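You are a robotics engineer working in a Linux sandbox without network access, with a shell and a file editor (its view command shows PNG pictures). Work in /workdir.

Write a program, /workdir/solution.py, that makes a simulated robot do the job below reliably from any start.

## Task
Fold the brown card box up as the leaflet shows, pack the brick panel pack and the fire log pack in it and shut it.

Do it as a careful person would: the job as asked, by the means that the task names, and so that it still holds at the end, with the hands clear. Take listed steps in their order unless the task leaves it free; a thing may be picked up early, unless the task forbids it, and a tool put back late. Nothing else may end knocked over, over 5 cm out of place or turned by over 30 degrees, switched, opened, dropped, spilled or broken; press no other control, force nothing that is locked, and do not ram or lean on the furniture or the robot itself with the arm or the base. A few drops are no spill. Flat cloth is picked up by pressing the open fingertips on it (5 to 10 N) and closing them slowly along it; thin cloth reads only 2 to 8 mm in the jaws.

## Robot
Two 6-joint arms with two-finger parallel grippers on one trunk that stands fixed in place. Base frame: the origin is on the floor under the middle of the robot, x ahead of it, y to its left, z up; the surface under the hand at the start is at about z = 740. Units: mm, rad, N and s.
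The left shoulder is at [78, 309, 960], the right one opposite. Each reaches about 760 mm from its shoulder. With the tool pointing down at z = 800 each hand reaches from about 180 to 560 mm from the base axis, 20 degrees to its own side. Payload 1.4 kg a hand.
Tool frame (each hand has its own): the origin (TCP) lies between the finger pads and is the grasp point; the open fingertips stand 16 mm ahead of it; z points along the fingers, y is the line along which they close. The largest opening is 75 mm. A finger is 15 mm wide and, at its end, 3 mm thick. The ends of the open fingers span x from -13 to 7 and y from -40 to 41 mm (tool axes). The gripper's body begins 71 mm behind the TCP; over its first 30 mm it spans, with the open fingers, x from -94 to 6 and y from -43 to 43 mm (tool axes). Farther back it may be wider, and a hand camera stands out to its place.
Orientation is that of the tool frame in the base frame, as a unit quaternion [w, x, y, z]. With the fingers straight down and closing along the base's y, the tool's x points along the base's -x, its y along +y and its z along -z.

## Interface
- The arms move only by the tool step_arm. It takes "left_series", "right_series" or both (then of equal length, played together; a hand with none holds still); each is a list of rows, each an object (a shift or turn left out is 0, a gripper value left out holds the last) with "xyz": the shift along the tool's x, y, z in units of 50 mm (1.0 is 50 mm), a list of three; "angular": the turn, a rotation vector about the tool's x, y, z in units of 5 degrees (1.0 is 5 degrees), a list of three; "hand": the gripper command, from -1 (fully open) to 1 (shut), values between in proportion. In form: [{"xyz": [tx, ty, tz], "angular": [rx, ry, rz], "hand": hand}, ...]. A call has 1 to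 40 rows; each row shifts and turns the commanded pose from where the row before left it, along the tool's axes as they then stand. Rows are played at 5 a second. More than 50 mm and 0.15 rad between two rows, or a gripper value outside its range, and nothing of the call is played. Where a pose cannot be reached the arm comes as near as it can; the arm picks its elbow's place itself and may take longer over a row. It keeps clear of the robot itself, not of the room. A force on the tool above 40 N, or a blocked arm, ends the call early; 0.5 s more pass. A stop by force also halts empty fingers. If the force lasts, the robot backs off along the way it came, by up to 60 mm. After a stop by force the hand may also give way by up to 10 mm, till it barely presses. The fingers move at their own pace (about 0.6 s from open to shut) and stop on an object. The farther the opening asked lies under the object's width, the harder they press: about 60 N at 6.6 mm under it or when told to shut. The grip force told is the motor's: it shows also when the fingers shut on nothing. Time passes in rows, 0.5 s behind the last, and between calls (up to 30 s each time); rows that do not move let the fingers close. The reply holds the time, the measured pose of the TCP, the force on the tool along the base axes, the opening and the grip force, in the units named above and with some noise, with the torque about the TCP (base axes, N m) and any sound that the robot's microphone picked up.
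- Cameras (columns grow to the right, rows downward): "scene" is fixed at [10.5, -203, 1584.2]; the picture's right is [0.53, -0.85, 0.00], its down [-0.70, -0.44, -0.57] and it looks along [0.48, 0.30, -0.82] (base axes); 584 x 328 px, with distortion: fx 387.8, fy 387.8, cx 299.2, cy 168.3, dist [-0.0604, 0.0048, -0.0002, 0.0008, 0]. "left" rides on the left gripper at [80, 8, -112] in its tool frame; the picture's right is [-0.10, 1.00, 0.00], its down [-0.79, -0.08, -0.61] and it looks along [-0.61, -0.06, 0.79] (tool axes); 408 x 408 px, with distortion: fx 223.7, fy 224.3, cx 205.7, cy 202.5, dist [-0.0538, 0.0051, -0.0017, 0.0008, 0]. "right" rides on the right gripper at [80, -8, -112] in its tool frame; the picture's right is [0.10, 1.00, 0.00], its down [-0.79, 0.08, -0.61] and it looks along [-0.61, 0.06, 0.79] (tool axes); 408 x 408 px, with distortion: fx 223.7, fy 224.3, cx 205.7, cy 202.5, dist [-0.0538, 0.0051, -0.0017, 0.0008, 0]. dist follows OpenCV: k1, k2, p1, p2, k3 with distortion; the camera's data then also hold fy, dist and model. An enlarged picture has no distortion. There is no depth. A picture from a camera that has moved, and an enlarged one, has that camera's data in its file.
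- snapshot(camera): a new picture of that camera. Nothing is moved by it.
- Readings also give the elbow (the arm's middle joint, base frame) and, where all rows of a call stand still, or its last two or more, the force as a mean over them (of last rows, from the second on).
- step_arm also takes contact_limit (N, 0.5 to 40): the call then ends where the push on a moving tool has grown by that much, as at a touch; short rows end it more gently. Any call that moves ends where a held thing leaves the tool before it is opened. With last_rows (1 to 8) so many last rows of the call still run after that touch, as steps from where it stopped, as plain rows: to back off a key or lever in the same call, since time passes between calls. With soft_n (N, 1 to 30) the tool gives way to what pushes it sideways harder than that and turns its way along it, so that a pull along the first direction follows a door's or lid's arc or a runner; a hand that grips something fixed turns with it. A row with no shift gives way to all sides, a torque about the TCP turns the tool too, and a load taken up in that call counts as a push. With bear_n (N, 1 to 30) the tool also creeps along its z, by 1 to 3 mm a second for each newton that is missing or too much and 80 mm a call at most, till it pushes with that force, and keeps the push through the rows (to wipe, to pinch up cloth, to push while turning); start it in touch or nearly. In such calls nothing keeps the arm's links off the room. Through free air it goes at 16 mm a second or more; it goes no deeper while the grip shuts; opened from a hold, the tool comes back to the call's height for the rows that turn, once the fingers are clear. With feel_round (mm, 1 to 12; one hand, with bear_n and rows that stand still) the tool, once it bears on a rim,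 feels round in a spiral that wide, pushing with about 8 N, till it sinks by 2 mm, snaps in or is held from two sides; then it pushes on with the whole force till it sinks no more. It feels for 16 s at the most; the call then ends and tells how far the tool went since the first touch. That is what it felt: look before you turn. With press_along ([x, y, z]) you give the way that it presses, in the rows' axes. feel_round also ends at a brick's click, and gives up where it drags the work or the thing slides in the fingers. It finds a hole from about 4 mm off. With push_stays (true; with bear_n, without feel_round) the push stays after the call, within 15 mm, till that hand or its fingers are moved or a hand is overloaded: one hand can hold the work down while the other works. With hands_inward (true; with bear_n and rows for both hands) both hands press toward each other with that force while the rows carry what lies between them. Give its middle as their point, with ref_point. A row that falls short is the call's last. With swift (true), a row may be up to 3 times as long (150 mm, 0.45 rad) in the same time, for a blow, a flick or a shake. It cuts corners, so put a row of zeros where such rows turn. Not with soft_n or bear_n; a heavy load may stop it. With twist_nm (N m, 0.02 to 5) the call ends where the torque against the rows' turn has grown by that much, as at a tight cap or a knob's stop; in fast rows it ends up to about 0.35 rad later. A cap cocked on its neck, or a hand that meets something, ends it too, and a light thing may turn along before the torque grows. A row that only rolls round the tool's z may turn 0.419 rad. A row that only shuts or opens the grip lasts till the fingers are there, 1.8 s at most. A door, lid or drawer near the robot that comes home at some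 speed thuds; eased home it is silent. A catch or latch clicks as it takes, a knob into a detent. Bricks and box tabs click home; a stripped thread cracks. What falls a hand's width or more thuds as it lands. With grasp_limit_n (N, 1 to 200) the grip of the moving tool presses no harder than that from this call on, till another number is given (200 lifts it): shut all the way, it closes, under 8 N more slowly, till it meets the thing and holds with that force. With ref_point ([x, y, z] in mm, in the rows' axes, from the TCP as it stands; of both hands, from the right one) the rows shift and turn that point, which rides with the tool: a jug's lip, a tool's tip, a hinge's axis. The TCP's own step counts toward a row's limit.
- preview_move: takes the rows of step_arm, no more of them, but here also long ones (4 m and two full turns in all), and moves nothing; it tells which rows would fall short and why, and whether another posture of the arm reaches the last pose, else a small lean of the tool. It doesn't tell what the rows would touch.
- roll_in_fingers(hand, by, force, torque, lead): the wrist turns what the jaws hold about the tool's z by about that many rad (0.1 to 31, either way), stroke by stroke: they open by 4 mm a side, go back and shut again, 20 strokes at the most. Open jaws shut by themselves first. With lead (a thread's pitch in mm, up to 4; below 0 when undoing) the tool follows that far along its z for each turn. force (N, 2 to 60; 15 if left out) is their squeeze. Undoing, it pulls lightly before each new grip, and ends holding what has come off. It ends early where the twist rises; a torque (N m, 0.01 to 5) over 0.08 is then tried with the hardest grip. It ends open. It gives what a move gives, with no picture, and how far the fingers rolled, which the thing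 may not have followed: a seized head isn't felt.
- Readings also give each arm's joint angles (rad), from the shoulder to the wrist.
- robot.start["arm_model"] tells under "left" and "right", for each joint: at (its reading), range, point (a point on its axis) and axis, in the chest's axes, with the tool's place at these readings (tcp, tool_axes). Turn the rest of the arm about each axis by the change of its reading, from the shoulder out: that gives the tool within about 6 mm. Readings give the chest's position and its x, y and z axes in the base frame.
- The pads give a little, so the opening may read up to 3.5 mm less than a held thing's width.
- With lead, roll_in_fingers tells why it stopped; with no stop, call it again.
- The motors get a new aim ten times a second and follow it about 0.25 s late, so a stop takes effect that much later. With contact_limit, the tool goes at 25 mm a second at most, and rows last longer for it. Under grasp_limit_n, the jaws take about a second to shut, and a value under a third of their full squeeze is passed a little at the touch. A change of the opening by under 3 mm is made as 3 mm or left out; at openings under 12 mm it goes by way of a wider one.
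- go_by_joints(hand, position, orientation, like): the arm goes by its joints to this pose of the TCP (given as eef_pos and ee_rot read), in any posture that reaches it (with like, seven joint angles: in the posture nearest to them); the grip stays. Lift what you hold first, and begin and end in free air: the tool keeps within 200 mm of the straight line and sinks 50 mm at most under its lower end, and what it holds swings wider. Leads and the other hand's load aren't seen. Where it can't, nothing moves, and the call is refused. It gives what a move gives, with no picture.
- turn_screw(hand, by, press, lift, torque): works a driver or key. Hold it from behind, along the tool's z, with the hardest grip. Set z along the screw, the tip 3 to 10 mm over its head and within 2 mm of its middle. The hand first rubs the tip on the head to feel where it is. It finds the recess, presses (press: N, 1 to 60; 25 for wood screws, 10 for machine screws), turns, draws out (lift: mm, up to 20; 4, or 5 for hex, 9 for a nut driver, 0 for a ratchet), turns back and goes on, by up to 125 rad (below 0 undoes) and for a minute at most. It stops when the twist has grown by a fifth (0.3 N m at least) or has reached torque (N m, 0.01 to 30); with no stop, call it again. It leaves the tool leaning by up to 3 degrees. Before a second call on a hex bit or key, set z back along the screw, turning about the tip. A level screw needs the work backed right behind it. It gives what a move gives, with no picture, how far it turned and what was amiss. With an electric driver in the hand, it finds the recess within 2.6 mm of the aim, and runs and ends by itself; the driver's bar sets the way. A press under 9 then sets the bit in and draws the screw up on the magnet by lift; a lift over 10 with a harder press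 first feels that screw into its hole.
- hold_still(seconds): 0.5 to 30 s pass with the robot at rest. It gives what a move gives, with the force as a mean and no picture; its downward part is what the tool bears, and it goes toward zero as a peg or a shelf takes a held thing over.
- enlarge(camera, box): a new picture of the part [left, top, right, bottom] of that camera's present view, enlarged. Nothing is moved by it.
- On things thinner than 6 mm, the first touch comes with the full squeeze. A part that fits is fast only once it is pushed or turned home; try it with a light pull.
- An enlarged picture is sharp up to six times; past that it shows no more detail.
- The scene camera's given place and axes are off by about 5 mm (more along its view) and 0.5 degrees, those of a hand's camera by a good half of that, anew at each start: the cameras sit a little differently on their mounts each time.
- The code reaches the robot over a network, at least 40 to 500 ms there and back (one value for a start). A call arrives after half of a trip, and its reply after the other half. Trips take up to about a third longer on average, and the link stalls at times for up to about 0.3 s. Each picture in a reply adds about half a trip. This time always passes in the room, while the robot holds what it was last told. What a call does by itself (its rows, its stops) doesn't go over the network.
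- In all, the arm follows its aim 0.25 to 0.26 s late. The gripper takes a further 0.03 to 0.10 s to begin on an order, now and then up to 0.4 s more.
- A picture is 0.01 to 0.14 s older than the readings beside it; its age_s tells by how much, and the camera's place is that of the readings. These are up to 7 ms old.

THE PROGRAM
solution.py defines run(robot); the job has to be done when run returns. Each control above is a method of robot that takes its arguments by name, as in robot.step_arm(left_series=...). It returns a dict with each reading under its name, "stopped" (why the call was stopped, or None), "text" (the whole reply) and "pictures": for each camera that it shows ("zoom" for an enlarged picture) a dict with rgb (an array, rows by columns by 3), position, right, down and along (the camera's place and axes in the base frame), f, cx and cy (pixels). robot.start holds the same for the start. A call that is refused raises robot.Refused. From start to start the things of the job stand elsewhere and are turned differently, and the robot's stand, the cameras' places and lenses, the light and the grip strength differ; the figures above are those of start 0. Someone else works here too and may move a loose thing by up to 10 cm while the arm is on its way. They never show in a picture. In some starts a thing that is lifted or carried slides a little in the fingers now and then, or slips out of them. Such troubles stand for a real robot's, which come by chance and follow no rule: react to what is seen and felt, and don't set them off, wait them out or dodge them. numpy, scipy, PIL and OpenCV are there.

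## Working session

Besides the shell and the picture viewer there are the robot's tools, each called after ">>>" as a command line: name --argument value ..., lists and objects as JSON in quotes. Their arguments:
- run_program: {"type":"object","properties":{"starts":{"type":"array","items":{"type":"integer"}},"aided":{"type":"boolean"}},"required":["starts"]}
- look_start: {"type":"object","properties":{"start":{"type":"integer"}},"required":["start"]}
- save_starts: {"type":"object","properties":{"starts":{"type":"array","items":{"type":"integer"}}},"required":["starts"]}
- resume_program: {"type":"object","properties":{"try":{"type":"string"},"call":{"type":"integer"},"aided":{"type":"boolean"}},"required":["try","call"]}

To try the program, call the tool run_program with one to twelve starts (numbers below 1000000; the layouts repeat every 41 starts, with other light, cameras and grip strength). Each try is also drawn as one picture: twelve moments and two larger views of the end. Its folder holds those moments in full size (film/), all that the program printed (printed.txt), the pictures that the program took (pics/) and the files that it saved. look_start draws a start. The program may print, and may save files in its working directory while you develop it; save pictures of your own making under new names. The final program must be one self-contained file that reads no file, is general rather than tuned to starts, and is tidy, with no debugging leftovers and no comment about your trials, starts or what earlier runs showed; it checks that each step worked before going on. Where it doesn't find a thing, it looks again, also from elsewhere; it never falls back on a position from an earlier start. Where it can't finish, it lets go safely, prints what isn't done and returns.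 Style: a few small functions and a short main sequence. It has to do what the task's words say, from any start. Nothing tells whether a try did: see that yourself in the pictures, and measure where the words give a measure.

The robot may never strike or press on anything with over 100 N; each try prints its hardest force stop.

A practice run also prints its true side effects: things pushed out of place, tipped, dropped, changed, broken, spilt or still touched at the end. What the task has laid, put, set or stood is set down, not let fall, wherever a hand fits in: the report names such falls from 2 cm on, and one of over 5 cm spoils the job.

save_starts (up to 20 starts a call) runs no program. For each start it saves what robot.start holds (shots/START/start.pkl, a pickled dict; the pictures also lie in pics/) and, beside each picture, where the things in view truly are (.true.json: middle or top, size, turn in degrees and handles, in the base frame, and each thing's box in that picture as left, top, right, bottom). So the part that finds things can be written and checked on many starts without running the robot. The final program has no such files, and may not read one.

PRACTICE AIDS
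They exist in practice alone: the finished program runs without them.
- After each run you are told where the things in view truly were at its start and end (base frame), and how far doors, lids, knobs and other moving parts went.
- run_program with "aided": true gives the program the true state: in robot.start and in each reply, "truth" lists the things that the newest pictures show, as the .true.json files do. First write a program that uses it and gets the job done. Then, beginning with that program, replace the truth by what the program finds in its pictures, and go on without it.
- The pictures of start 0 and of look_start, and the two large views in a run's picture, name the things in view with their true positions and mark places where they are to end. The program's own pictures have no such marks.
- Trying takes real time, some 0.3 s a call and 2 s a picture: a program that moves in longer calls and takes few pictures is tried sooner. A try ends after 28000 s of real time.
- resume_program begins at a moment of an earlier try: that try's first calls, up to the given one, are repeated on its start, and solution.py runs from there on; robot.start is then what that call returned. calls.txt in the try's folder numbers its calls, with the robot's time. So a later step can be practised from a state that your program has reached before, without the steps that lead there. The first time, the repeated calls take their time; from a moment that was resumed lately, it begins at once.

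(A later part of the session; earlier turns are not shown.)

```bash
cd /workdir; cat src/50_fold.py src/90_main.py
```

```text
# ---------------------------------------------------------------- moving the box

def drag(cell, place, force=9):
    """Slide the flat blank to that place with both hands' fingers pressed on it."""
    start, grips = cell.place, {}
    count = int(max(np.linalg.norm((place - start)[:2]) / 10, abs(place[2] - start[2]) / 4)) + 2
    for arm in cell.arms:
        v = min(100, max(30, (cell.edge - 20 - start[1]) / cosd(start[2]))) if arm is cell.left else -110
        u, ends = np.clip(290 - cell.at(0, v, 0)[0], 0, 50), []
        for cell.place in (place, start):
            ends.append(cell.turn @ within_reach(arm, cell.turn.T @ tool(0, 12 * arm.sign), vec(u, v, 0), vec(u, v, 85)))
        hold(arm, u, v, cell.turn.T @ ends[1], 85, force)
        grips[arm] = (u, v, arm.meant()[1], ends[0])
    series = {arm: [] for arm in grips}
    for share in np.arange(1, count + 1) / count:
        cell.place = start + (place - start) * share
        for arm, (u, v, first, last) in grips.items():
            R = first @ rmat(rvec(first.T @ last) * share)
            p = cell.at(u, v, THICK - foremost(R, -UP)[2])
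            series[arm] += arm.rows(arm.line([(p, R)], 50), force * (0.55 * unit(p - arm.meant()[0]) - UP))
    cell.play(series, rest=2)
    cell.play({arm: arm.rows(arm.line([(arm.pose()[0] + UP * z, None) for z in (4, 12, 85)], 20)) for arm in grips})


def shift(cell, place):
    """Take the box by its right side wall and slide it to that place."""
    arm, p, places = cell.right, vec(0, -76.5, 30), np.linspace(cell.place, place, 13)

    def poses(R, offset=0):
        return [(placed([p + offset], at)[0], rz(at[2]) @ R) for at in places]

    leaning = [tool(-lean, -lean / 4) for lean in range(0, 40, 4)]
    R = next((R for R in leaning if arm.reaches(poses(R)) and arm.reaches(poses(R, vec(0, -12, 60))[::12])), leaning[-1])
    away(cell.left)
    go(arm, p - [0, 7, 0], R, 90, grip=60)
    arm.follow([(p, None, 0 * UP, 14)])
    if arm.clasp(25) > 0.8:
        arm.move(*poses(R), settle=True)
        cell.place = place
    arm.run([arm.goal], grip=36, rest=3)
    rise(arm, 90)


def bring(cell, place, loose=()):
    """See to it that the box lies at that place [x, y, heading]; the loose panels may move meanwhile."""
    slack = 3 if cell.angles['back'] + cell.angles['lid'] > 40 else 1        # a raised lid is in the way of the hand
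    for _ in range(5):
        if np.linalg.norm((cell.place - place)[:2]) < 15 * slack and abs(cell.heading - place[2]) < 6 * slack:
            return
        attempt(cell, shift if cell.angles['right side'] > 60 else drag, cell, place)
        look(cell, loose)
    raise Failed('the box could not be moved to its place')


# ---------------------------------------------------------------- folding

def sprung_back(angle):
    """Where a crease comes to rest after it was bent so far."""
    return max(0, 0.645 * (angle - 11))


def touch_edge(arm, hinge, out, length, squeeze, tilt):
    """Press the lowest corner of one open finger on a flap's edge, down at the table; tells where the tip is then."""
    cell = arm.cell
    ahead = np.cross(out, UP) * np.sign(np.cross(out, UP) @ cell.turn[0])       # along the crease, away from the robot
    ends = [cell.at(*hinge + (length * cosd(a) - 20) * out + length * sind(a) * UP + 16 * ahead) for a in (0, 60)]
    for tilt in range(tilt, 30, 2):
        R = rmat(np.radians(np.cross(UP, 7 * out - tilt * ahead))) @ cell.turn.T @ DOWN
        R = rmat(np.cross(ahead, out) * np.radians(min(tilt, 8))) @ R
        if arm.reaches([(p, cell.turn @ R) for p in ends]):
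            break
    edge = vec(*hinge[:2], 0.4) + out * length - foremost(R, -UP, (20 * np.sign(R[:, 1] @ out),))
    go(arm, edge + 7 * out + 5 * UP, R, 85, grip=40)
    arm.follow([(edge + 7 * out, None, -UP * down) for down in (1, 5)], pace=3, rest=2)
    edge[2] = cell.local(arm.pose()[0])[2]
    for inward in (4, 2 + squeeze / 2, squeeze):
        arm.follow([(edge, None, -inward * (out + 0.8 * UP))], pace=2, rest=2)
    return edge


def lift(arm, name, along, length, squeeze, force, enough, tilt=0):
    """Swing a flap up by its edge, with more and more force, till it has risen by that angle.
    Up to 25 degrees the joints' friction is led steadily one way, since a jerk would tear the finger off."""
    cell, (hinge, out, _) = arm.cell, crease(name, arm.cell.angles, along)
    edge, R, angle = touch_edge(arm, hinge, out, length, squeeze, tilt), arm.meant()[1], 0

    def radial(angle):
        return out * cosd(angle) + UP * sind(angle)

    def joints(angle):
        return arm.ik(cell.at(*edge + length * (radial(angle) - out)), R, arm.goal)[0]

    way = np.sign(joints(12) - joints(0) + 0.004 * np.sign(arm.load))
    cell.play({arm: [arm.rows([arm.goal], cell.turn @ (-squeeze * out - down * UP), way)[0]
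                     for down in np.linspace(0.7 * squeeze, 1, 5)]})
    for _ in range(16):
        push = cell.turn @ (force * radial(angle + 90) - squeeze * radial(angle))
        cell.play({arm: arm.rows([joints(angle + 8)], push, way if enough < 25 else None)})
        p = cell.local(arm.pose()[0]) - edge
        reached = np.degrees(np.arcsin(np.clip((p[2] - 4) / length, 0, 1)))     # the arm's links give 4 mm
        if -p @ out > length * (1.1 - cosd(reached)) + 20:
            raise Failed(f'the finger slipped off the {name}')
        force, angle = force + 0.6 * (reached < angle + 4), max(angle, reached)
        if angle > enough:
            break
    cell.angles[name] = max(cell.angles[name], sprung_back(angle))
    arm.goal = arm.joints()
    arm.run(arm.line([(arm.meant()[0] + cell.turn @ (18 * out + 12 * UP), None)], 12, tolerance=np.inf))


def swing(arm, name, along, radius, first, last, force=0):
    """Push a flap round its crease with the shut fingers, from the first angle to the last; tells the way of the push."""
    (hinge, flat, square), R, steps = crease(name, arm.cell.angles, along), arm.cell.turn.T @ arm.meant()[1], []
    for a in np.linspace(first, last, int(abs(last - first) / 8) + 2):
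        across = square * cosd(a) - flat * sind(a)
        p = hinge + (radius - 8 * ramp(a, 125, 80)) * (flat * cosd(a) + square * sind(a))
        steps.append((p - across * (THICK / 2 + foremost(R, across) @ across), R, across * force * min(1, abs(a - first) / 50)))
    arm.follow(steps)
    return across


def fold_flap(arm, name, along, length, leaning, lean, radius, last, most, seconds):
    """Lift a flap, get behind it and bend it so far beyond its place that it springs back to it.
    leaning(degrees) gives the tool's axes with the wrist leaning away from the crease."""
    cell = arm.cell
    hinge, flat, _ = crease(name, cell.angles, along)
    if cell.angles[name] < 14:
        lift(arm, name, along, length, squeeze=13, force=0.5, enough=19)     # this sets the crease a little,
        lift(arm, name, along, length, squeeze=9, force=2.5, enough=40)      # so that the finger now gets under the edge
    behind = hinge + flat * (length + 11) + UP * 8
    go(arm, behind, within_reach(arm, leaning(lean), behind + UP * 65, hinge - flat * 35 + UP * 80), 75)
    arm.insist(swing(arm, name, along, radius, 12, last, 3), 3, most)
    cell.wait(seconds)
    swing(arm, name, along, radius, last, last / 2)
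    cell.angles[name] = min(90, sprung_back(last))
    rise(arm, 85)


def fold_side(cell, arm):
    s = arm.sign
    hold(arm.other, 0, -32 * s, tool(-12, -17 * s), force=25)
    fold_flap(arm, arm.side + ' side', 0, 50.8, lambda lean: tool(0, lean * s), 20, 42, 157, 5.2, 8)


def fold_wing(cell, arm):
    s = arm.sign
    hold(arm.other, 185, -40 * s, tool(-12, -20 * s), 85, 25)
    fold_flap(arm, arm.side + ' wing', 182, 42.3, lambda lean: tool(0, lean * s), 14, 34, 154, 9, 8)


def fold_tuck(cell):
    """The tuck is bent only part of the way, so that it later presses on the front wall and keeps the lid shut."""
    hold(cell.right, 150, 0, crosswise(0, -22), 85, 25)
    fold_flap(cell.left, 'tuck', 0, 42.5, lambda lean: crosswise(0, lean), 20, 34, 100, 9, 3)


def fold_ear(cell, arm, end):
    """Pinch an ear of a raised side and bend it in, while the other hand holds the box at its far end."""
    s, e, side, name = arm.sign, 1 if end == 'back' else -1, arm.side + ' side', f'{arm.side} {end} ear'

    def pose(lean, angle, tilt=85):
        R, t = panel_frames({side: tilt, name: angle})[name]
        x, z = vec(-e, 0, 0), vec(0, -s, 0)
        return R @ vec(90 * e, 106 * s, 1.4) + t, R @ np.c_[x, np.cross(z, x), z] @ ry(-lean)

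    def reached(lean):
        return [a for a in range(0 if e > 0 else 35, 151, 5)
                if arm.reaches([(cell.at(*pose(lean, b)[0]), cell.turn @ pose(lean, a)[1]) for b in (a, a if a > 50 else 0)])]

    lean = max((8, 12, 16) if e > 0 else (10, 5, 0), key=lambda lean: min(len(reached(lean)), 31 if e > 0 else 22))
    first, last = max(min(reached(lean), default=0), cell.angles[name]), max(reached(lean), default=0)
    if e > 0:
        hold(arm.other, max(-103, cell.near + 18 - cell.origin[0]), -45 * s, tool(-17, -25 * s, 90 * s), 90, 12)
    else:
        hold(arm.other, 135, -25 * s, tool(-10, -20 * s, 30 * s), 90, 12)
    go(arm, pose(lean, cell.angles[name], cell.angles[side])[0] + vec(0, 5 * s, 0), pose(lean, first)[1], 75, grip=66)
    arm.follow([(*pose(lean, first), 0 * UP, 10)], pace=8)
    if arm.clasp(20) > 0.8:
        arm.follow([(*pose(lean, a), 0 * UP) for a in np.linspace(first, last, 15)[1:]], pace=20)
        cell.wait(8)
        arm.follow([(*pose(lean, a, 86), 0 * UP) for a in np.linspace(last, last * 0.6, 5)[1:]], pace=20)
        cell.angles[name] = sprung_back(last)
    arm.run([arm.goal], grip=30, rest=2)
    rise(arm, 85)


def hold_floor(cell):
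    hold(cell.left, 6, 32, crosswise(0, 24), 85)


def lift_front(cell):
    hold_floor(cell)
    lift(cell.right, 'front', 0, 106, squeeze=6, force=1.5, enough=48, tilt=8)
    rise(cell.right, 110)


def far_finger(u, z, lean, opening=0, force=0, way=0):
    """The step that puts the right hand's finger that is nearer to the lid at (u, z)."""
    return (vec(u - opening / 2 * cosd(lean), 12, z - opening / 2 * sind(lean)), crosswise(-8 * ramp(u, -40, -120), -lean),
            force * vec(cosd(way), 0, sind(way)), opening)


def raise_front(arm):
    """Push the lifted front wall up and tip its top and inner wall over."""
    go(arm, *far_finger(-185, 35, 20)[:2], 110)
    arc = [far_finger(-67 - 106 * cosd(a), 106 * sind(a) - 16, 20, 62 * (a > 55), 1.5, 90 - a) for a in (15, 25, 35, 45, 55, 60, 70, 80, 90)]
    for steps in ([far_finger(-185, 8, 20)] + arc[:5], arc[5:],
                  [far_finger(-48, 88, 20, 62, 3, -20), far_finger(-33, 78, 20, 62, 3.5, -45), far_finger(-24, 68, 24, 62, 4, -70)]):
        arm.follow(steps)


def raise_curled_front(arm):
    """The same for a wall that was rolled over before and has sprung back: the near finger pushes it up."""
    def near_finger(angle, gap, lean, opening, force=0):
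        u, z = -64 - 40 * cosd(angle) - gap, 40 * sind(angle)
        return far_finger(u + opening * cosd(lean), z + opening * sind(lean), lean, opening, force, 90 - angle)

    front = arm.cell.angles['front']
    go(arm, *near_finger(front, 24, 40, 75)[:2], 110, grip=75)
    for angle, lean, opening in zip(np.linspace(front, 90, 4), (40, 40, 40, 36), (75, 75, 66, 54)):
        arm.follow([near_finger(angle, 2, lean, opening, 2.5)])
    arm.follow([far_finger(-24, 57, 24, 46, 4, -45)], rest=2)


def roll_front(cell):
    """Raise the front wall and curl its top and inner wall over the ears, till the open jaws straddle them."""
    arm = cell.right
    hold_floor(cell)
    (raise_curled_front if cell.angles['top'] + cell.angles['inner'] > 45 else raise_front)(arm)
    cell.angles.update(front=90, top=90, inner=90)
    for u, z, force in ((-35, 60, 3), (-47, 59, 3), (-47, 55, 8), (-47, 52, 14), (-47, 54, 4)):    # crease the top well
        arm.follow([far_finger(u, z, 24, (u + 71) / cosd(24), force, -80)], pace=6, rest=2)
    for angle, lean, force in ((8, 22, 4), (24, 19, 7), (40, 16, 7), (52, 13, 7), (60, 11, 5)):
        u, z = -57 + 31 * cosd(angle), 53 - 31 * sind(angle)
        for more in (0, 2, 4, 6)[:1 if angle < 30 else 4]:
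            arm.follow([far_finger(u, z, lean, (u + 71) / cosd(lean), force + more, -80 if angle < 30 else -108)], rest=2)
            if (arm.pose()[0] - arm.meant()[0])[2] < 9:
                break
    arm.follow([far_finger(u, z, lean, 32, 1, -90)], rest=2)


def astride(lean, depth, gap, force):
    """The step that takes the front wall so deep between the right hand's jaws, with a gap before the far finger."""
    opening = (9.5 + depth * sind(lean) + gap) / cosd(lean)
    p = vec(-65.4, 12, 53.6) + opening / 2 * vec(cosd(lean), 0, -sind(lean)) - depth * vec(sind(lean), 0, cosd(lean))
    return p, crosswise(0, lean) @ ry(-5), -force * UP, opening


def lock_front(cell):
    """Rock the hand so that it lifts the inner wall's tabs over the floor to just short of their slots;
    then squeeze the double wall and lean on it, which drags the inner wall down till the tabs click home."""
    arm, clicks = cell.right, cell.clicks
    away(cell.left)
    for lean in (19, 21, 23, 23):
        arm.follow([astride(turn, 35, 16, 2.5) for turn in (0, lean / 2, lean)], rest=2)
        depth = min(33, (53.6 - cell.local(arm.pose()[0])[2] - arm.grip / 2 * sind(lean)) / cosd(lean))
        for turn, force in ((lean, 4), (lean / 2, 3), (0, 2)):
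            cell.play({arm: arm.rows_through([astride(turn, depth, 4, force)], 4)}, rest=3, grasp_limit_n=16)
        if cell.clicks > clicks or arm.clasp(12) < 11.5:
            break
    for lean, force in ((0, 8), (5, 12), (10, 15), (14, 18), (17, 21), (17, 25), (0, 8)):
        if cell.clicks == clicks or lean == 0:
            cell.play({arm: arm.rows_through([(*astride(lean, depth, 0, force)[:3], 0)], 4)}, rest=3, grasp_limit_n=10)
    arm.run([arm.goal], push=-UP, rest=2)
    arm.run([], grip=44, rest=3)
    rise(arm, 80)


def fold_front(cell):
    roll_front(cell)
    lock_front(cell)


def level_front(cell):
    arm, p = cell.right, vec(-57.5, 0, 55)
    away(cell.left)
    go(arm, p + 6 * UP, crosswise(0, 0, 90), 75)
    for force in (2, 12, 20, 26):
        arm.follow([(p - 2 * UP, None, -UP * force)], pace=3, rest=2)
    arm.follow([(p, None, -10 * UP), (p, None, 0 * UP), (p + 12 * UP, None, 0 * UP)])


def press_ear(cell, arm):
    """Bend a back ear all the way in, now that the front wall holds its side: the back wall would jam under its tip."""
    s, name = arm.sign, arm.side + ' back ear'
    hold(arm.other, 100, -45 * s, tool(-10, -17 * s), 85)
    go(arm, vec(105, 52 * s, 37), tool(-4, 20 * s), 85)
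    arm.insist(swing(arm, name, 112 * s, 42, 55, 147, 1.5), 1.5, 4)
    cell.wait(8)
    swing(arm, name, 112 * s, 42, 147, 80)
    cell.angles[name] = sprung_back(147)
    rise(arm, 85)


# ---------------------------------------------------------------- shutting

def steady(cell):
    """The right hand presses on the front wall, leaning out of the lid's way."""
    R = crosswise(-14, -44)
    p = vec(-60.5, 0, 53.6) - foremost(R, -UP) * [1, 0, 1]
    go(cell.right, p + 6 * UP, R, 80)
    cell.right.follow([(p, None, -UP * force) for force in (1, 5, 10)], pace=4)


def raise_lid(cell):
    """Pinch the tuck and lift the lid by it, so that the back wall's crease gives and a finger fits under the lid."""
    arm, bend = cell.left, cell.angles['tuck']

    def tuck(angle, along=16):
        back, turn = 0.92 * angle, min(angle + bend, 114)
        p = vec(64, 0, 1.4) + sum(r * vec(cosd(a), 0, sind(a)) for r, a in ((51, back), (118, angle), (along, turn)))
        return p, ry(90 - turn) @ crosswise(-26), vec(cosd(angle), 0, sind(angle)) * min(1.5, angle / 10)

    steady(cell)
    go(arm, *tuck(0, 55)[:2], 90, grip=28)
    arm.follow([tuck(0, 18)], pace=8)
    arm.clasp(20)
    arm.follow([tuck(angle) for angle in (5, 12, 22, 32, 42, 52, 62, 70)])
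    cell.wait(5)
    arm.follow([(*tuck(angle)[:2], 0 * UP) for angle in (60, 50, 40, 32)])
    arm.run([arm.goal], grip=30, rest=2)
    arm.follow([(*tuck(32, 65)[:2], 0 * UP)])
    cell.angles['back'] = 26


def on_lid(back, lid, along, force, lean=33, opening=68):
    """The step that puts the leading finger of the open left hand on the outside of the lid."""
    inward, ahead = vec(-sind(back + lid), 0, cosd(back + lid)), vec(-cosd(lean), 0, sind(lean))
    p = vec(64 + 51 * cosd(back) + along * cosd(back + lid), 0, 1.4 + 51 * sind(back) + along * sind(back + lid)) - inward * 1.4
    return p - ahead * (opening / 2 + (3 if ahead @ inward > 0 else 0)), crosswise(0, lean), inward * force, opening


def on_tuck(slope, bend, force, gap=0):
    """The step that puts the right hand's fingers on the outside of the tuck, with the back wall upright."""
    R, inward = crosswise(-14, -38), vec(-sind(slope + bend), 0, cosd(slope + bend))
    p = vec(66 + 118 * cosd(slope) + 27 * cosd(slope + bend), 0, 52.2 + 118 * sind(slope) + 27 * sind(slope + bend))
    return p - inward * (1.4 + gap + foremost(R, inward) @ inward), R, inward * force


def shut_lid(cell):
    """The left hand swings the lid over and down; the right one bends the tuck in behind the front wall."""
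    left, right = cell.arms
    steady(cell)
    go(left, vec(290, 0, 32), crosswise(0, 33), 135, grip=68)
    for steps in ([(18, 2, 112, 0), (28, 4, 100, 0.5)], [(42, 7, 88, 1), (56, 11, 76, 1)], [(70, 17, 65, 1.5), (82, 25, 62, 2)],
                  [(89, 35, 61, 2)], [(90, 46, 60, 2)], [(90, 56, 60, 2)]):
        left.follow([on_lid(*step) for step in steps], pace=8, rest=2)
    cell.angles.update(back=90, lid=60)
    right.follow([(vec(-59, 0, z), None, -UP * force) for z, force in ((56, 4), (57, 0), (62, 0))], pace=4)
    right.follow([(vec(u, 0, z), None, 0 * UP) for u, z in ((-108, 68), (-108, 138))])
    left.follow([on_lid(90, 62, 57, 2)], pace=8, rest=2)
    right.follow([on_tuck(151, 56, 0, gap=36)])
    right.settle()
    for slope, bend, force, counter in ((151, 58, 0.5, 0), (151, 80, 1.5, 0.5), (151, 98, 2.5, 1.5), (152, 116, 3.5, 2.5), (160, 113, 3.5, 2.5)):
        p, R, push, _ = on_lid(90, slope - 90, 57, 1.5, 33 - (slope - 151) * 0.6)
        cell.play({left: left.rows_through([(p, R, push - [counter, 0, 0])], 4),
                   right: right.rows_through([on_tuck(slope, bend, force)], 4)}, rest=2)
    left.follow([on_lid(90, 77, 58, 3, 23)], pace=4, rest=2)
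    right.follow([(vec(-70, 0, 64), None, 0 * UP), (vec(-100, 0, 70), None, 0 * UP)], pace=6)
    away(right)
    left.follow([on_lid(90, 90, 62, 3, 15)], pace=4, rest=2)
    left.follow([on_lid(90, 90, 62, 4.5, 15)], rest=25)
    cell.angles.update(lid=90, tuck=88)
    left.follow([on_lid(90, 90, 62, 0, 15), (vec(45, 0, 80), None, 0 * UP), (vec(80, 0, 160), None, 0 * UP)], pace=5)


# ---------------------------------------------------------------- the job

def fold(cell, place, least, action, *arguments):
    """Do the action with the box at that place, till a look shows the panels folded at least so far (name: angle)."""
    for _ in range(6):
        bring(cell, cell.places[place], least)
        attempt(cell, action, cell, *arguments)
        look(cell, least)
        if all(cell.angles[name] >= angle for name, angle in least.items()):
            return
    raise Failed(f'the {" and ".join(least)} would not stay folded')


def choose_places(cell):
    """Where the box is to lie [x, y, heading] for each part of the work: on the table, within reach, clear of things."""
    x, y = max(372, cell.near + 70), min(30, cell.edge - 292)
    tall = cell.obstacles[(cell.obstacles[:, 2] > TABLE + 110) & (cell.obstacles[:, 1] > y - 300)]
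    cell.places = {'sides': vec(max(390, cell.near + 105), cell.middle, 0),
                   'front': vec(np.clip(tall[:, 0].min(initial=999) - 135, 330, x), y, 90),
                   'wings': vec(max(310, cell.near + 25), np.clip(cell.edge - 242, 0, 100), 0),
                   'tuck': vec(x, y, 90), 'lid': vec(x, max(y, -70), 90)}


def set_out(cell):
    """Find everything, slide the packs aside and the blank to where both hands can work on it."""
    calibrate(cell)
    post(cell.left, 320, 260, 0, 20)
    cell.edge = table_end(peer(cell.left), grid((430, 300), 200, 2))[1]
    views = survey(cell)
    cell.near = table_end(views[-1], grid((280, -350), 90, 2).transpose(1, 0, 2)[::-1])[0]
    cell.middle = float(np.clip(cell.edge - 260, 0, 75))
    for name in PACKS:
        find_pack(cell, name, views)
    away(cell.left)
    cell.obstacles = map_obstacles(cell, views + overview(cell))
    choose_places(cell)
    away(cell.left)
    for name, aside in zip(sorted(PACKS, key=lambda name: cell.packs[name][0] + cell.packs[name][1]), (410, 310)):
        park(cell, name, cell.places['front'][1] - aside)
    look(cell)
    bring(cell, cell.places['sides'])
    calibrate(cell)


def fold_up(cell):
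    """The leaflet's steps 2 to 6."""
    left, right = cell.arms
    for arm in (right, left):
        fold(cell, 'sides', {arm.side + ' side': 60}, fold_side, arm)
    for arm, end in ((left, 'back'), (right, 'back'), (right, 'front'), (left, 'front')):
        fold(cell, 'sides', {f'{arm.side} {end} ear': 50}, fold_ear, arm, end)
    fold(cell, 'front', {'front': 10}, lift_front)
    fold(cell, 'front', {'front': 76, 'top': 60, 'inner': 70}, fold_front)
    fold(cell, 'front', {'front': 76}, level_front)
    cell.angles.update({'left side': 89, 'right side': 89, 'front': 90, 'top': 90, 'inner': 90})
    for arm in (right, left):
        fold(cell, 'wings', {arm.side + ' back ear': 80}, press_ear, arm)
    for arm in (right, left):
        fold(cell, 'wings', {arm.side + ' wing': 72}, fold_wing, arm)
    fold(cell, 'tuck', {'tuck': 40}, fold_tuck)


def fill(cell):
    for name in sorted(PACKS, key=lambda name: -cell.packs[name][1]):
        pack(cell, name, 27 if name == 'brick panel pack' else -29)


def shut(cell):
    fold(cell, 'lid', {'back': 14}, raise_lid)
    fold(cell, 'lid', {'back': 80, 'lid': 80}, shut_lid)


def run(robot):
    cell = Cell(robot)
    steps = {'setting out': set_out, 'folding the box': fold_up, 'packing': fill, 'shutting the lid': shut}
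    try:
        for name, step in list(steps.items()):
            step(cell)
            del steps[name]
        print('The box is folded, packed and shut.')
    except Failed as trouble:
        let_go(cell)
        print(f'Not done: {", ".join(steps)} ({trouble}).')
```

```bash
cd /workdir; cat src/30_calib.py src/40_packs.py; cat dev/harness.py
```

```text
# ---------------------------------------------------------------- calibration on the flat blank

def flat_outline(step=4):
    """Points on the outline of the flat blank, their outward normals, and whether they face open table."""
    sheet = np.zeros((2400, 4000), np.uint8)
    outlines = [panel[3] for panel in PANELS.values()]
    for outline, value in [(o, 1) for o in outlines] + [(o, 0) for o in SLOTS]:
        cv2.fillPoly(sheet, [np.round((np.array(outline) + [190, 150]) * 8).astype(np.int32)], value)

    def card(p):
        return sheet[int((p[1] + 150) * 8), int((p[0] + 190) * 8)]

    points, normals, clear = [], [], []
    for outline in outlines + SLOTS:
        for a, b in zip(np.array(outline, float), np.roll(outline, -1, 0)):
            count, normal = int(np.linalg.norm(b - a) / step), unit(vec(b[1] - a[1], a[0] - b[0]))
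            for p in a + np.outer((np.arange(count) + 0.5) / max(count, 1), b - a):
                if card(p - normal) != card(p + normal):
                    out = normal if card(p - normal) else -normal
                    points.append([*p, THICK])
                    normals.append([*out, 0])
                    clear.append(not card(p + 6 * out))
    return np.array(points), np.array(normals), np.array(clear)


FLAT = flat_outline()


PLACE_SPREAD = (30, 30, 6)


def fit_flat(cell, view):
    """The camera's pose in the frame of the flat blank, from the blank's edges; None if too few of them are found."""
    (points, normals, clear), pic, hidden = FLAT, view.pic, view.hidden
    rgb, pose = pic['rgb'].astype(np.float32), (cell.local(view.pose[0]), cell.turn.T @ view.pose[1])
    coarse = cv2.GaussianBlur((rgb[..., 0] - rgb[..., 2]) / (rgb.sum(-1) + 30), (0, 0), 0.7)
    fine = cv2.GaussianBlur(rgb[..., 0] - rgb[..., 2], (0, 0), 0.6) / 400

    def moved(x):
        return pose[0] + x[:3], rmat(x[3:]) @ pose[1]

    x = np.zeros(6)
    for radius in (30, 22, 14, 8, 5, 3, 2, 2):
        uv = project(pic, points, moved(x))
        along = project(pic, points + np.cross(normals, UP), moved(x)) - uv
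        out = unit(np.c_[along[:, 1], -along[:, 0]])
        out *= np.sign(((project(pic, points + normals, moved(x)) - uv) * out).sum(1))[:, None]
        seen = (uv > 3).all(1) & (uv < np.array(fine.shape[::-1]) - 4).all(1) & (clear | (radius < 6))
        seen &= ((points - moved(x)[0]) @ moved(x)[1][:, 2] > 20) & (sample(hidden, uv[None], cv2.INTER_NEAREST)[0] == 0)
        steps = np.arange(-radius - 1, radius + 1.1, 0.25)
        grid = uv[:, None] + steps[None, :, None] * out[:, None]
        profile = sample(coarse if radius > 2 else fine, grid)
        drop = (profile[:, :-8] - profile[:, 8:]) * (sample(hidden, grid, cv2.INTER_NEAREST)[:, 4:-4] == 0)
        best = np.argmax(drop * (1 - 0.4 * np.abs(steps[4:-4]) / radius), 1)
        use = seen & (drop[np.arange(len(best)), best] > 0.03)
        if use.sum() < 25:
            return None
        target = uv + steps[4:-4][best, None] * out

        def misfit(x):
            return np.r_[((project(pic, points[use], moved(x)) - target[use]) * out[use]).sum(1), x[:3] / 20, x[3:] / 0.08]

        result = least_squares(misfit, x, loss='cauchy', f_scale=max(0.4, radius / 5), x_scale=[1, 1, 1, .005, .005, .005])
        x = result.x
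    return moved(x) if np.sum(np.abs(misfit(x)[:-6]) < 0.8) > max(60, 0.6 * seen.sum()) else None


def solve_calibration(cell, sessions):
    """Joint offsets, camera mounts and arm feet that best explain the sessions, each of them a place of the blank
    and the looks (view, camera in the box frame) taken of it. Tells the last session's misfit, in expected errors."""
    spread = np.r_[np.tile([.015, .02, .03, .035, .035, .03, 2, 2, 2, .005, .005, .005, 6, 6, 6, .01, .01], 2),
                   np.tile(PLACE_SPREAD, len(sessions))]

    def misfit(x):
        y, errors = x * spread, [x]
        for arm, z in zip(cell.arms, y[:34].reshape(2, -1)):
            arm.offset, arm.base = z[:6], (z[12:15], rmat([*z[15:], 0]))
            arm.mount = (arm.given_mount[0] + z[6:9], rmat(z[9:12]) @ arm.given_mount[1])
        for (place, looks), change in zip(sessions, y[34:].reshape(-1, 3)):
            cell.place = place + change
            for view, (position, R) in looks:
                p, axes = view.arm.camera(view.joints)
                lever = -view.arm.mount[0] @ view.arm.mount[1]
                errors += [(p + axes @ lever - cell.at(*position + R @ lever)) / 0.6, rvec(axes @ (cell.turn @ R).T) / 0.004]
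        return np.concatenate(errors)

    errors = misfit(least_squares(misfit, np.zeros(len(spread))).x)
    return np.sqrt(np.mean(errors[-6 * len(sessions[-1][1]):] ** 2))


def looks_at_blank(arm):
    """Pictures of the flat blank with the hand turned every way, and where each was truly taken from."""
    cell, looks = arm.cell, []
    heading = np.degrees(np.arctan2(*(cell.origin - arm.points[0])[1::-1]))
    for u, v, z, *attitude in [(0, 0, 130, -20, 0, 0), (60, 40, 70, -12, 33, 40), (-40, 60, 60, -10, -28, -40),
                               (60, -40, 60, -10, 0, -70), (-30, -40, 60, -45, 0, 0), (0, 40, 50, 0, 10, 70)]:
        R = rz(heading) @ tool(*attitude)
        for back in range(0, 150, 30):
            p = cell.at(u, v, z) - rz(heading)[:, 0] * back
            q, miss = arm.ik(p, R, arm.goal, margin=0.12)
            if miss < 1:
                break
        if miss < 1 and room(arm, q, 0) > 8:
            arm.travel(p, R, grip=0)
            view = peer(arm)
            looks.append((view, fit_flat(cell, view)))
    away(arm)
    return [look for look in looks if look[1]]


def calibrate(cell):
    """Find the flat blank, and use it to learn where the hands and their cameras truly are."""
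    for attempt in range(4):
        views = overview(cell, aside=(0, 90, -90, 0)[attempt])
        if locate_box(cell, views + [View(cell)], reach=300, turns=range(-180, 180, 5)) < 0.3:
            continue
        for arm in cell.arms:
            away(arm)
        left, right = looks_at_blank(cell.left), looks_at_blank(cell.right)
        sessions = cell.sessions + [(cell.place, left + right)]
        if min(len(left), len(right)) >= 3 and solve_calibration(cell, sessions) < 2.5:
            cell.sessions = sessions
            return
    raise Failed('the flat box was not found')


# ---------------------------------------------------------------- the packs

def survey(cell):
    """The right hand's views of the table beside the box."""
    arm, views = cell.right, []
    rise(arm, 150)
    for spot in ((330, -70, 10, 28), (330, -280, 0, 24), (310, -450, 25, 26), (300, -380, 0, 6, 220)):
        post(arm, *spot)
        views.append(peer(arm))
    return views


def find_pack(cell, name, views=None):
    """Look for the pack all over the table, and if need be from other places."""
    for more in (lambda: views or survey(cell), lambda: overview(cell) + [View(cell)], lambda: survey(cell)):
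        if locate_pack(cell, more(), name, vec(490, cell.middle - 190), 330):
            return
    raise Failed(f'the {name} is not to be seen')


def still_there(arm, name):
    """A look from where the hand is; tells whether the pack lies where it is believed to."""
    before = arm.cell.packs[name]
    return locate_pack(arm.cell, [peer(arm)], name, before, 24) and np.linalg.norm((arm.cell.packs[name] - before)[:2]) < 14


def leaning_over(arm, p, side, roll):
    """Joint readings and tool axes with the fingers' end on p, leaning toward the arm's foot as far as it takes."""
    out = unit((p - arm.points[0]) * [1, 1, 0])
    azimuth, q = np.degrees(np.arctan2(out[1], out[0])), arm.rest
    for lean in range(max(0, int(out @ (p - arm.points[0]) - 540) // 5), 66, 3):
        R = rz(azimuth) @ tool(-lean, side, roll)
        q, miss = arm.ik(p + 12 * out + 30 * UP, R, q, margin=0.16)
        if miss < 0.5:
            return arm.ik(p, R, q)[0], R
    return None


def drag_route(arm, name, spot):
    """Poses for the fingertips that slide the pack to the spot, with the most room for the pack and for the arm."""
    cell = arm.cell
    start, top = cell.packs[name], TABLE + PACKS[name][2]
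    outline = placed(pack_faces(name), (0, 0, start[2]))[0][:, :2]
    outline = np.linspace(outline, np.roll(outline, 1, 0), 5).reshape(-1, 2)
    others = [np.linspace(face, np.roll(face, 1, 0), 8).reshape(-1, 3)
              for other, at in cell.packs.items() if other != name for face in placed(pack_faces(other), at)[:1]]
    fixed = cKDTree(np.vstack([cell.obstacles[cell.obstacles[:, 2] < top]] + others)[:, :2])
    blank = cKDTree((FLAT[0] @ cell.turn.T + cell.origin)[:, :2])
    routes = []
    for via in [(start[:2] + spot) / 2] + list(block(range(260, 680, 30), range(-450, 120, 30), [0])[:, :2]):
        legs = [np.linspace(a, b, int(np.linalg.norm(b - a) / 20) + 2) for a, b in ((start[:2], via), (via, spot))]
        route = np.r_[legs[0], legs[1][1:]]
        gaps = [tree.query(route[2:, None] + outline)[0].min(1) for tree in (fixed, blank)]
        routes.append((-3 * np.sum(ramp(gaps[0], 22, 2) ** 3) * 5 - np.sum(ramp(gaps[1], 12, 2)) - 0.3 * len(route), route))
    plans = []
    for rank, (merit, route) in enumerate(sorted(routes, key=lambda pair: -pair[0])[:120:3]):
        for side, roll in ((0, 0), (0, -45), (0, 45), (0, -90), (0, 90), (20, 0), (20, -45), (20, -90), (20, 90)):
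            poses, least = [], 25
            for x, y in route:
                found = leaning_over(arm, vec(x, y, top), side, roll)
                least = min(least, room(arm, found[0], 0)) if found else 0
                if least < 4:
                    break
                poses.append((vec(x, y, top) - foremost(found[1], -UP), found[1]))
            else:
                plans.append((merit + least - side / 10 - abs(roll) / 90, least, poses))
                if least == 25:
                    break
        if plans and max(plan[1] for plan in plans) > 20 - 1.5 * max(0, rank - 6):
            break
    if not plans:
        raise Failed(f'there is no way to fetch the {name}')
    return max(plans, key=lambda plan: plan[0])[2]


def come_down(arm, p, R, grip):
    """From high above everything, straight down to p."""
    rise(arm, 200)
    back = unit((arm.points[0] - p) * [1, 1, 0])
    over = [vec(*p[:2], TABLE + 200) + back * b for b in range(0, 200, 20)]
    arm.travel(next((point for point in over if arm.reaches([(point, R)])), p + 50 * UP), R, grip=grip, settle=False)
    arm.move((p + 25 * UP, R), (p, R), pace=25, settle=True)


def slide_pack(arm, name, spot, force=6):
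    """Slide the pack to the spot with the shut fingertips pressed on its top."""
    cell, route = arm.cell, drag_route(arm, name, spot)
    away(arm.other)
    come_down(arm, route[0][0] + 22 * UP, route[0][1], 0)
    if not still_there(arm, name):
        return
    route = drag_route(arm, name, spot)
    p, R = route[0]
    if np.linalg.norm(rvec(R.T @ arm.meant()[1])) > 0.2:
        come_down(arm, p + 22 * UP, R, 0)
    arm.move((p + 7 * UP, R), settle=True)
    rows = [row for f in (1, force / 2, force, force) for row in arm.rows(arm.line([(p, R)], 4), -UP * f)]
    for p, R in route[1:]:
        rows += arm.rows(arm.line([(p, R)], 14), force * (0.2 * unit((p - arm.meant()[0]) * [1, 1, 0]) - UP))
    cell.play({arm: rows}, rest=2)
    arm.move(*[(arm.pose()[0] + UP * z, None) for z in (4, 12, 90)], pace=20)
    cell.packs[name] = np.r_[spot, cell.packs[name][2]]


def grasp_axes(arm, place):
    """The room for the open hand, and its axes, that suit best to take a pack at that place across its width."""
    p, options = vec(*place[:2], TABLE + 3.5), []
    for roll in (place[2] + 90) % 180 - 90 + vec(0, 180, -180):
        R = tool(0, 0, roll)
        if abs(roll) < 135 and arm.reaches([(p, R), (p + 90 * UP, R)]):
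            options.append((min(room(arm, arm.ik(p, R, arm.rest)[0], 75), 30) - abs(roll) / 30, R))
    return max(options, key=lambda option: option[0], default=(-99, None))


def park(cell, name, y):
    """Bring the pack to a place out of the box's way, from which it can be picked up."""
    stuck = False
    for _ in range(6):
        place = cell.packs[name]
        spots = [vec(x, y + dy) for x in np.maximum(range(325, 260, -10), cell.near + 42) for dy in (0, -20)]
        spot = max(spots, key=lambda spot: grasp_axes(cell.right, (*spot, place[2]))[0] + spot[0] / 10 + spot[1] / 10)
        if np.linalg.norm(place[:2] - spot) < 30 and grasp_axes(cell.right, place)[0] > 3:
            return
        arm = cell.right
        if stuck or not leaning_over(arm, vec(*place[:2], TABLE + 30), 0, -90):
            arm, spot = cell.left, place[:2] + 70 * unit(arm.points[0, :2] - place[:2])
        stuck = not attempt(cell, slide_pack, arm, name, spot) and not stuck
        if not locate_pack(cell, [peer(arm)], name, cell.packs[name], 50):
            find_pack(cell, name)
    raise Failed(f'the {name} could not be brought near')


def in_box(cell, name):
    corners = cell.local(placed(pack_faces(name), cell.packs[name])[0])
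    return corners[:, 0].min() > -49 and corners[:, 0].max() < 58 and np.abs(corners[:, 1]).max() < 66


def put_in(cell, name, v):
    """Take the pack across its width, carry it low to the box, lift it over the wall and set it down."""
    arm, width = cell.right, PACKS[name][1]
    R = grasp_axes(arm, cell.packs[name])[1]
    if R is None:
        raise Failed(f'the {name} lies out of reach')
    come_down(arm, vec(*cell.packs[name][:2], TABLE + 62), R, 75)
    if not still_there(arm, name):
        return
    p, R = vec(*cell.packs[name][:2], TABLE + 3.5), grasp_axes(arm, cell.packs[name])[1]
    if np.abs(cell.local(p)[:2]).max() < 64:
        p[2] += THICK
    arm.move((p + 24 * UP, R), settle=True)
    arm.move((p, R), pace=8, settle=True)
    if abs(arm.clasp(12) - width) > 5:
        raise Failed(f'the {name} was not gripped')
    halfway = R if R[0, 0] < 0 < -R[1, 0] else DOWN
    R, low, high = tool(), 3.5 + 10, 3.5 + 66
    if cell.local(p)[0] < -140:
        arm.move((p + UP * (24 if cell.local(p)[0] < -350 else 10), None), pace=10)
        arm.follow([(vec(-200, 60, cell.local(arm.meant()[0])[2]), cell.turn.T @ halfway, 0 * UP),
                    (vec(-125, 35, low), R, 0 * UP)], pace=20)
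    arm.follow([(vec(*cell.local(arm.meant()[0])[:2], high), None, 0 * UP), (vec(3, v, high), R, 0 * UP),
                (vec(3, v, 20), R, 0 * UP)], pace=20)
    arm.settle()
    held = abs(cell.last['right_gripper_width'] - width) < 5
    if held:
        arm.follow([(vec(3, v, THICK + 3.5), R, -UP * f) for f in (0, 1.5)], pace=5, rest=2)
        cell.packs[name] = np.r_[cell.at(3, v, 0)[:2], cell.heading]
        arm.run([arm.goal], grip=width + 8, rest=3)
    rise(arm, 90)


def look_in(cell):
    """The right hand's view from straight above the box."""
    arm = cell.right
    go(arm, vec(40, 0, 130), within_reach(arm, tool(), vec(40, 0, 130)), 130, grip=75)
    return peer(arm)


def pack(cell, name, v):
    for _ in range(5):
        bring(cell, cell.places['lid'])
        away(cell.left)
        attempt(cell, put_in, cell, name, v)
        look(cell)
        away(cell.left)
        if not locate_pack(cell, [look_in(cell)], name, cell.origin, 55):
            find_pack(cell, name)
        elif in_box(cell, name):
            return
    raise Failed(f'the {name} is not in the box')


import pickle, os, sys, time, copy
np.set_printoptions(suppress=True, precision=1, linewidth=220)
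LOG=open('log.txt','w') if '/runs/' in os.getcwd() else sys.stdout
def log(*a): print(*a,file=LOG,flush=True)
_print=print
def print(*a,**k):
    if 'file' in k: return _print(*a,**k)
    log('!!',*a)
    if LOG is not sys.stdout: _print(*[str(x)[:150] for x in a])
LONG={'front wall':'front','wall top':'top','inner wall':'inner','back wall':'back','lid flap':'tuck','left lid wing':'left wing','right lid wing':'right wing'}
def short(n): return ''.join(w[0] for w in n.split()).upper() if ' ' in n else n
def true_state(T):
    b=T.get('brown card box'); ang={LONG.get(n[15:],n[15:]):t['now'] for n,t in T.items() if n.startswith('brown card box ') and 'now' in t}
    return b and vec(*b['centre'][:2],(b['yaw']+90+180)%360-180),ang,{n:vec(*T[n]['centre'][:2],T[n]['yaw']) for n in PACKS if n in T}
def tru(T):
    p,ang,_=true_state(T)
    if p is None: return ''
    t=T['brown card box']['tilt']
    return f"box({p[0]:.0f},{p[1]:.0f};{p[2]:.0f}{' tilt%s'%t if t else ''}) "+' '.join(f'{short(n)}={a:.0f}' for n,a in sorted(ang.items()) if abs(a)>0.6)
class Spy:
    def __init__(s,robot): s._r=robot; s.start=robot.start; s.Refused=robot.Refused; s.n=0; s.cell=None; s.T={}; s.take(robot.start); s.calls=open('moves.txt','w') if LOG is not sys.stdout else None
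    def take(s,r): s.T.update({t['name']:t for t in r.get('truth') or []})
    def __getattr__(s,name):
        def f(**kw):
            r=getattr(s._r,name)(**kw); s.n+=1; c=s.cell; s.take(r)
            ex=' | '.join(l for l in r['text'].split('\n') if not l.startswith(('left_','right_','chest','time','left joints','right joints','taken')))
            if name not in('snapshot','enlarge') and c is not None and s.calls:
                c.last=r; fr=sys._getframe(1); names=[]
                while fr: names.append(fr.f_code.co_name); fr=fr.f_back
                names=[n for n in names[:-4] if n not in('experiment','play','run','g','follow','move','fold','fold_up')]
                o=f"#{s.n} {r['time']:.0f}s {'<'.join(names[:3])}"
                for a in c.arms:
                    if a.side+'_series' in kw:
                        p,R=a.pose(); o+=f" {a.side[0].upper()}{c.local(p)} e{(p-a.meant()[0])@c.turn} w{r[a.side+'_gripper_width']}"
                o=re.sub(r' +',' ',o).replace('[ ','[').replace(' ]',']')
                _print(o,tru(s.T),*[f"{n[0]}{s.T[n]['centre']}{s.T[n]['yaw']:.0f}/{s.T[n]['tilt']}" for n in PACKS if n in s.T and set(names)&{'park','pack'}],ex,file=s.calls,flush=True)
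                if (ex or r['stopped']) and 'left the tool' not in ex: log(' ',o,ex[:200])
            return r
        return f
def freeze(c):
    d={k:v for k,v in c.__dict__.items() if k not in('robot','left','right','arms','last','sessions')}
    return d,[{k:v for k,v in a.__dict__.items() if k!='cell'} for a in c.arms]
def checkpoint(c,name):
    if FAKE(c): return
    pickle.dump((c.robot.n,freeze(c),{k:v for k,v in c.last.items() if k!='pictures'},c.robot.T),open(f'ck_{name}.pkl','wb')); log(f'== checkpoint {name} call {c.robot.n}',f"{c.last['time']:.0f}s")
def melt(state):
    d,arms=state; c=Cell.__new__(Cell); c.__dict__.update(copy.deepcopy(d)); c.sessions=[]; c.arms=[]
    for a in arms: A=Arm.__new__(Arm); A.__dict__.update(a); A.cell=c; c.arms.append(A)
    c.left,c.right=c.arms=tuple(c.arms); c.__dict__.setdefault('near',200)
    if 'lengthwise' in d and 'places' not in d: choose_places(c)
    return c
def thaw(robot,path):
    n,state,last,T=pickle.load(open(path,'rb')); c=melt(state); c.robot=robot; c.last=last
    if robot is not None: robot.n=n; robot.T={**T,**robot.T}
    return c
FAKE=lambda c:'Fake' in type(c.robot._r).__name__
def note(c,s): log(' >',s,f"#{c.robot.n}",tru(c.robot.T))
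def run(robot):
    spy=Spy(robot); c=thaw(spy,CK) if CK else Cell(spy); spy.cell=c
    try: experiment(c)
    except Exception:
        import traceback; log(traceback.format_exc()[-(120 if 'Failed: ' in traceback.format_exc()[-120:] else 700):])
        if not FAKE(c): note(c,'end'); let_go(c)
# ---- vision records
NREC=[0]
def record(c,func,views,args):
    NREC[0]+=1; vs=[dict(side=v.arm and v.arm.side,joints=v.joints,pose=v.pose,hidden=np.packbits(v.hidden),pic=v.pic) for v in views]
    pickle.dump((func,vs,args,freeze(c),c.robot.T),open(f'v{NREC[0]:03d}_{func}.pkl','wb')); return f'v{NREC[0]}'
def load(path):
    func,vs,args,state,T=pickle.load(open(path,'rb')); c=melt(state); views=[]
    for d in vs:
        v=View.__new__(View); v.pic,v.pose,v.joints=d['pic'],d['pose'],d['joints']; v.arm=d['side'] and getattr(c,d['side'])
        h,w=v.pic['rgb'].shape[:2]; v.hidden=np.unpackbits(d['hidden'])[:h*w].reshape(h,w); v.measure(c.white,d['side'] or 'scene'); views.append(v)
    return c,views,args,T
REAL={n:globals()[n] for n in('locate_box','locate_pack','table_end','map_obstacles','solve_calibration','fit_flat')}
def box_error(c,T,names):
    p,ang,_=true_state(T)
    if p is None: return f'{c.place} '+' '.join(f'{short(n)}={c.angles[n]:.0f}' for n in names)
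    return f"d{np.r_[-c.local(vec(*p[:2],TABLE))[:2],c.heading-p[2]]} "+' '.join(f'{short(n)}={c.angles[n]:.0f}/{ang.get(n,-99):.0f}' for n in names)
def rod(c): return vec(*c.robot.T['brass tie rod']['centre'][:2])
def locate_box(c,views,names=(),**kw):
    if FAKE(c):
        if not getattr(c,'found',0): c.place=true_state(c.robot.T)[0]; c.found=1
        return 1
    tag=record(c,'box',views,(list(names),kw)); r=REAL['locate_box'](c,views,names,**kw); log('   box',tag,f'{r:.2f}',box_error(c,c.robot.T,names))
    if 'box' in AID: c.place,ang,_=true_state(c.robot.T); c.angles.update(ang); return 1
    return r
def locate_pack(c,views,name,centre,reach):
    t=true_state(c.robot.T)[2].get(name)
    if FAKE(c): c.packs.setdefault(name,t); return True
    tag=record(c,'pack',views,(name,centre,reach)); r=REAL['locate_pack'](c,views,name,centre,reach); p=c.packs.get(name)
    log('   pack',tag,name[:4],r,f'{c.seen:.2f}',p if t is None or not r else f'{t} d{np.r_[p[:2]-t[:2],(p[2]-t[2]+90)%180-90]}')
    if 'pack' in AID and t is not None: c.packs[name]=t; return np.abs(t[:2]-centre[:2]).max()<=reach
    return r
def table_end(view,P):
    c=view.arm.cell
    if FAKE(c): return vec(max(190,rod(c)[0]-330),rod(c)[1]+531)
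    tag=record(c,'edge',[view],()); r=REAL['table_end'](view,P); log('   edge',tag,r); return r
def fake_obstacles(r):
    P=[block(np.arange(-25,26,5),np.arange(-25,26,5),range(5,45,10)),block((-8,0,8),(-8,0,8),range(5,190,10))]
    for x,y in ((-23,-111),(41,-109),(105,-112),(98,2),(70,-271),(-22,-433)): P.append(block(np.arange(-16,17,8)+x,np.arange(-36,37,8)+y,range(5,70,10)))
    P.append(block(np.arange(-35,130,10),np.arange(-370,-170,10),(5,15)))
    return np.vstack(P)+vec(*r,TABLE)
def map_obstacles(c,views):
    if FAKE(c): return fake_obstacles(rod(c))
    tag=record(c,'map',views,()); r=REAL['map_obstacles'](c,views); log('   map',tag,len(r),'brass tie rod' in c.robot.T and rod(c))
    if 'map' in AID: c.edge=rod(c)[1]+531; c.middle=float(np.clip(c.edge-260,0,75)); return fake_obstacles(rod(c))
    return r
def fit_flat(c,view): return 1 if FAKE(c) else REAL['fit_flat'](c,view)
def solve_calibration(c,sessions):
    if FAKE(c): return 0
    global PLACE_SPREAD
    if 'box' in AID: PLACE_SPREAD=(0.3,0.3,0.3)
    tag=record(c,'calib',[v for v,_ in sessions[-1][1]],[(p,[(v.arm.side,v.joints,f) for v,f in l]) for p,l in sessions])
    r=REAL['solve_calibration'](c,sessions); log('   calib',tag,len(sessions[-1][1]),f'{r:.2f}',box_error(c,c.robot.T,())); return r
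COUNT=[0]
def staged(f):
    def g(c,*a):
        COUNT[0]+=1
        if COUNT[0]<=getattr(c,'done',0): return
        if COUNT[0]>STOP: raise SystemError('stop')
        f(c,*a); c.done=COUNT[0]; checkpoint(c,COUNT[0])
    return g
def noted(f):
    def g(c,*a,**k):
        try: return f(c,*a,**k)
        finally: note(getattr(c,'cell',c),f.__name__+' '+' '.join(getattr(x,'side',x) for x in a if isinstance(x,(str,Arm))))
    return g
for n in('set_out','fold','pack'): globals()[n]=staged(globals()[n])
for n in('lift','fold_side','fold_wing','fold_tuck','fold_ear','lift_front','roll_front','lock_front','level_front','press_ear','raise_lid','shut_lid','drag','shift','slide_pack','put_in','calibrate','survey'): globals()[n]=noted(globals()[n])
TRIES=[0]
_look=look
def look(c,names=()):
    _look(c,names)
    if isinstance(names,dict) and not all(c.angles[n]>=a for n,a in names.items()):
        TRIES[0]+=1
        if TRIES[0]>int(os.environ.get('RETRY',RETRY)): raise SystemError('retry')
def experiment(c):
    try:
        set_out(c); fold_up(c); fill(c); shut(c); note(c,'DONE')
    except SystemError: log('stopped')
```

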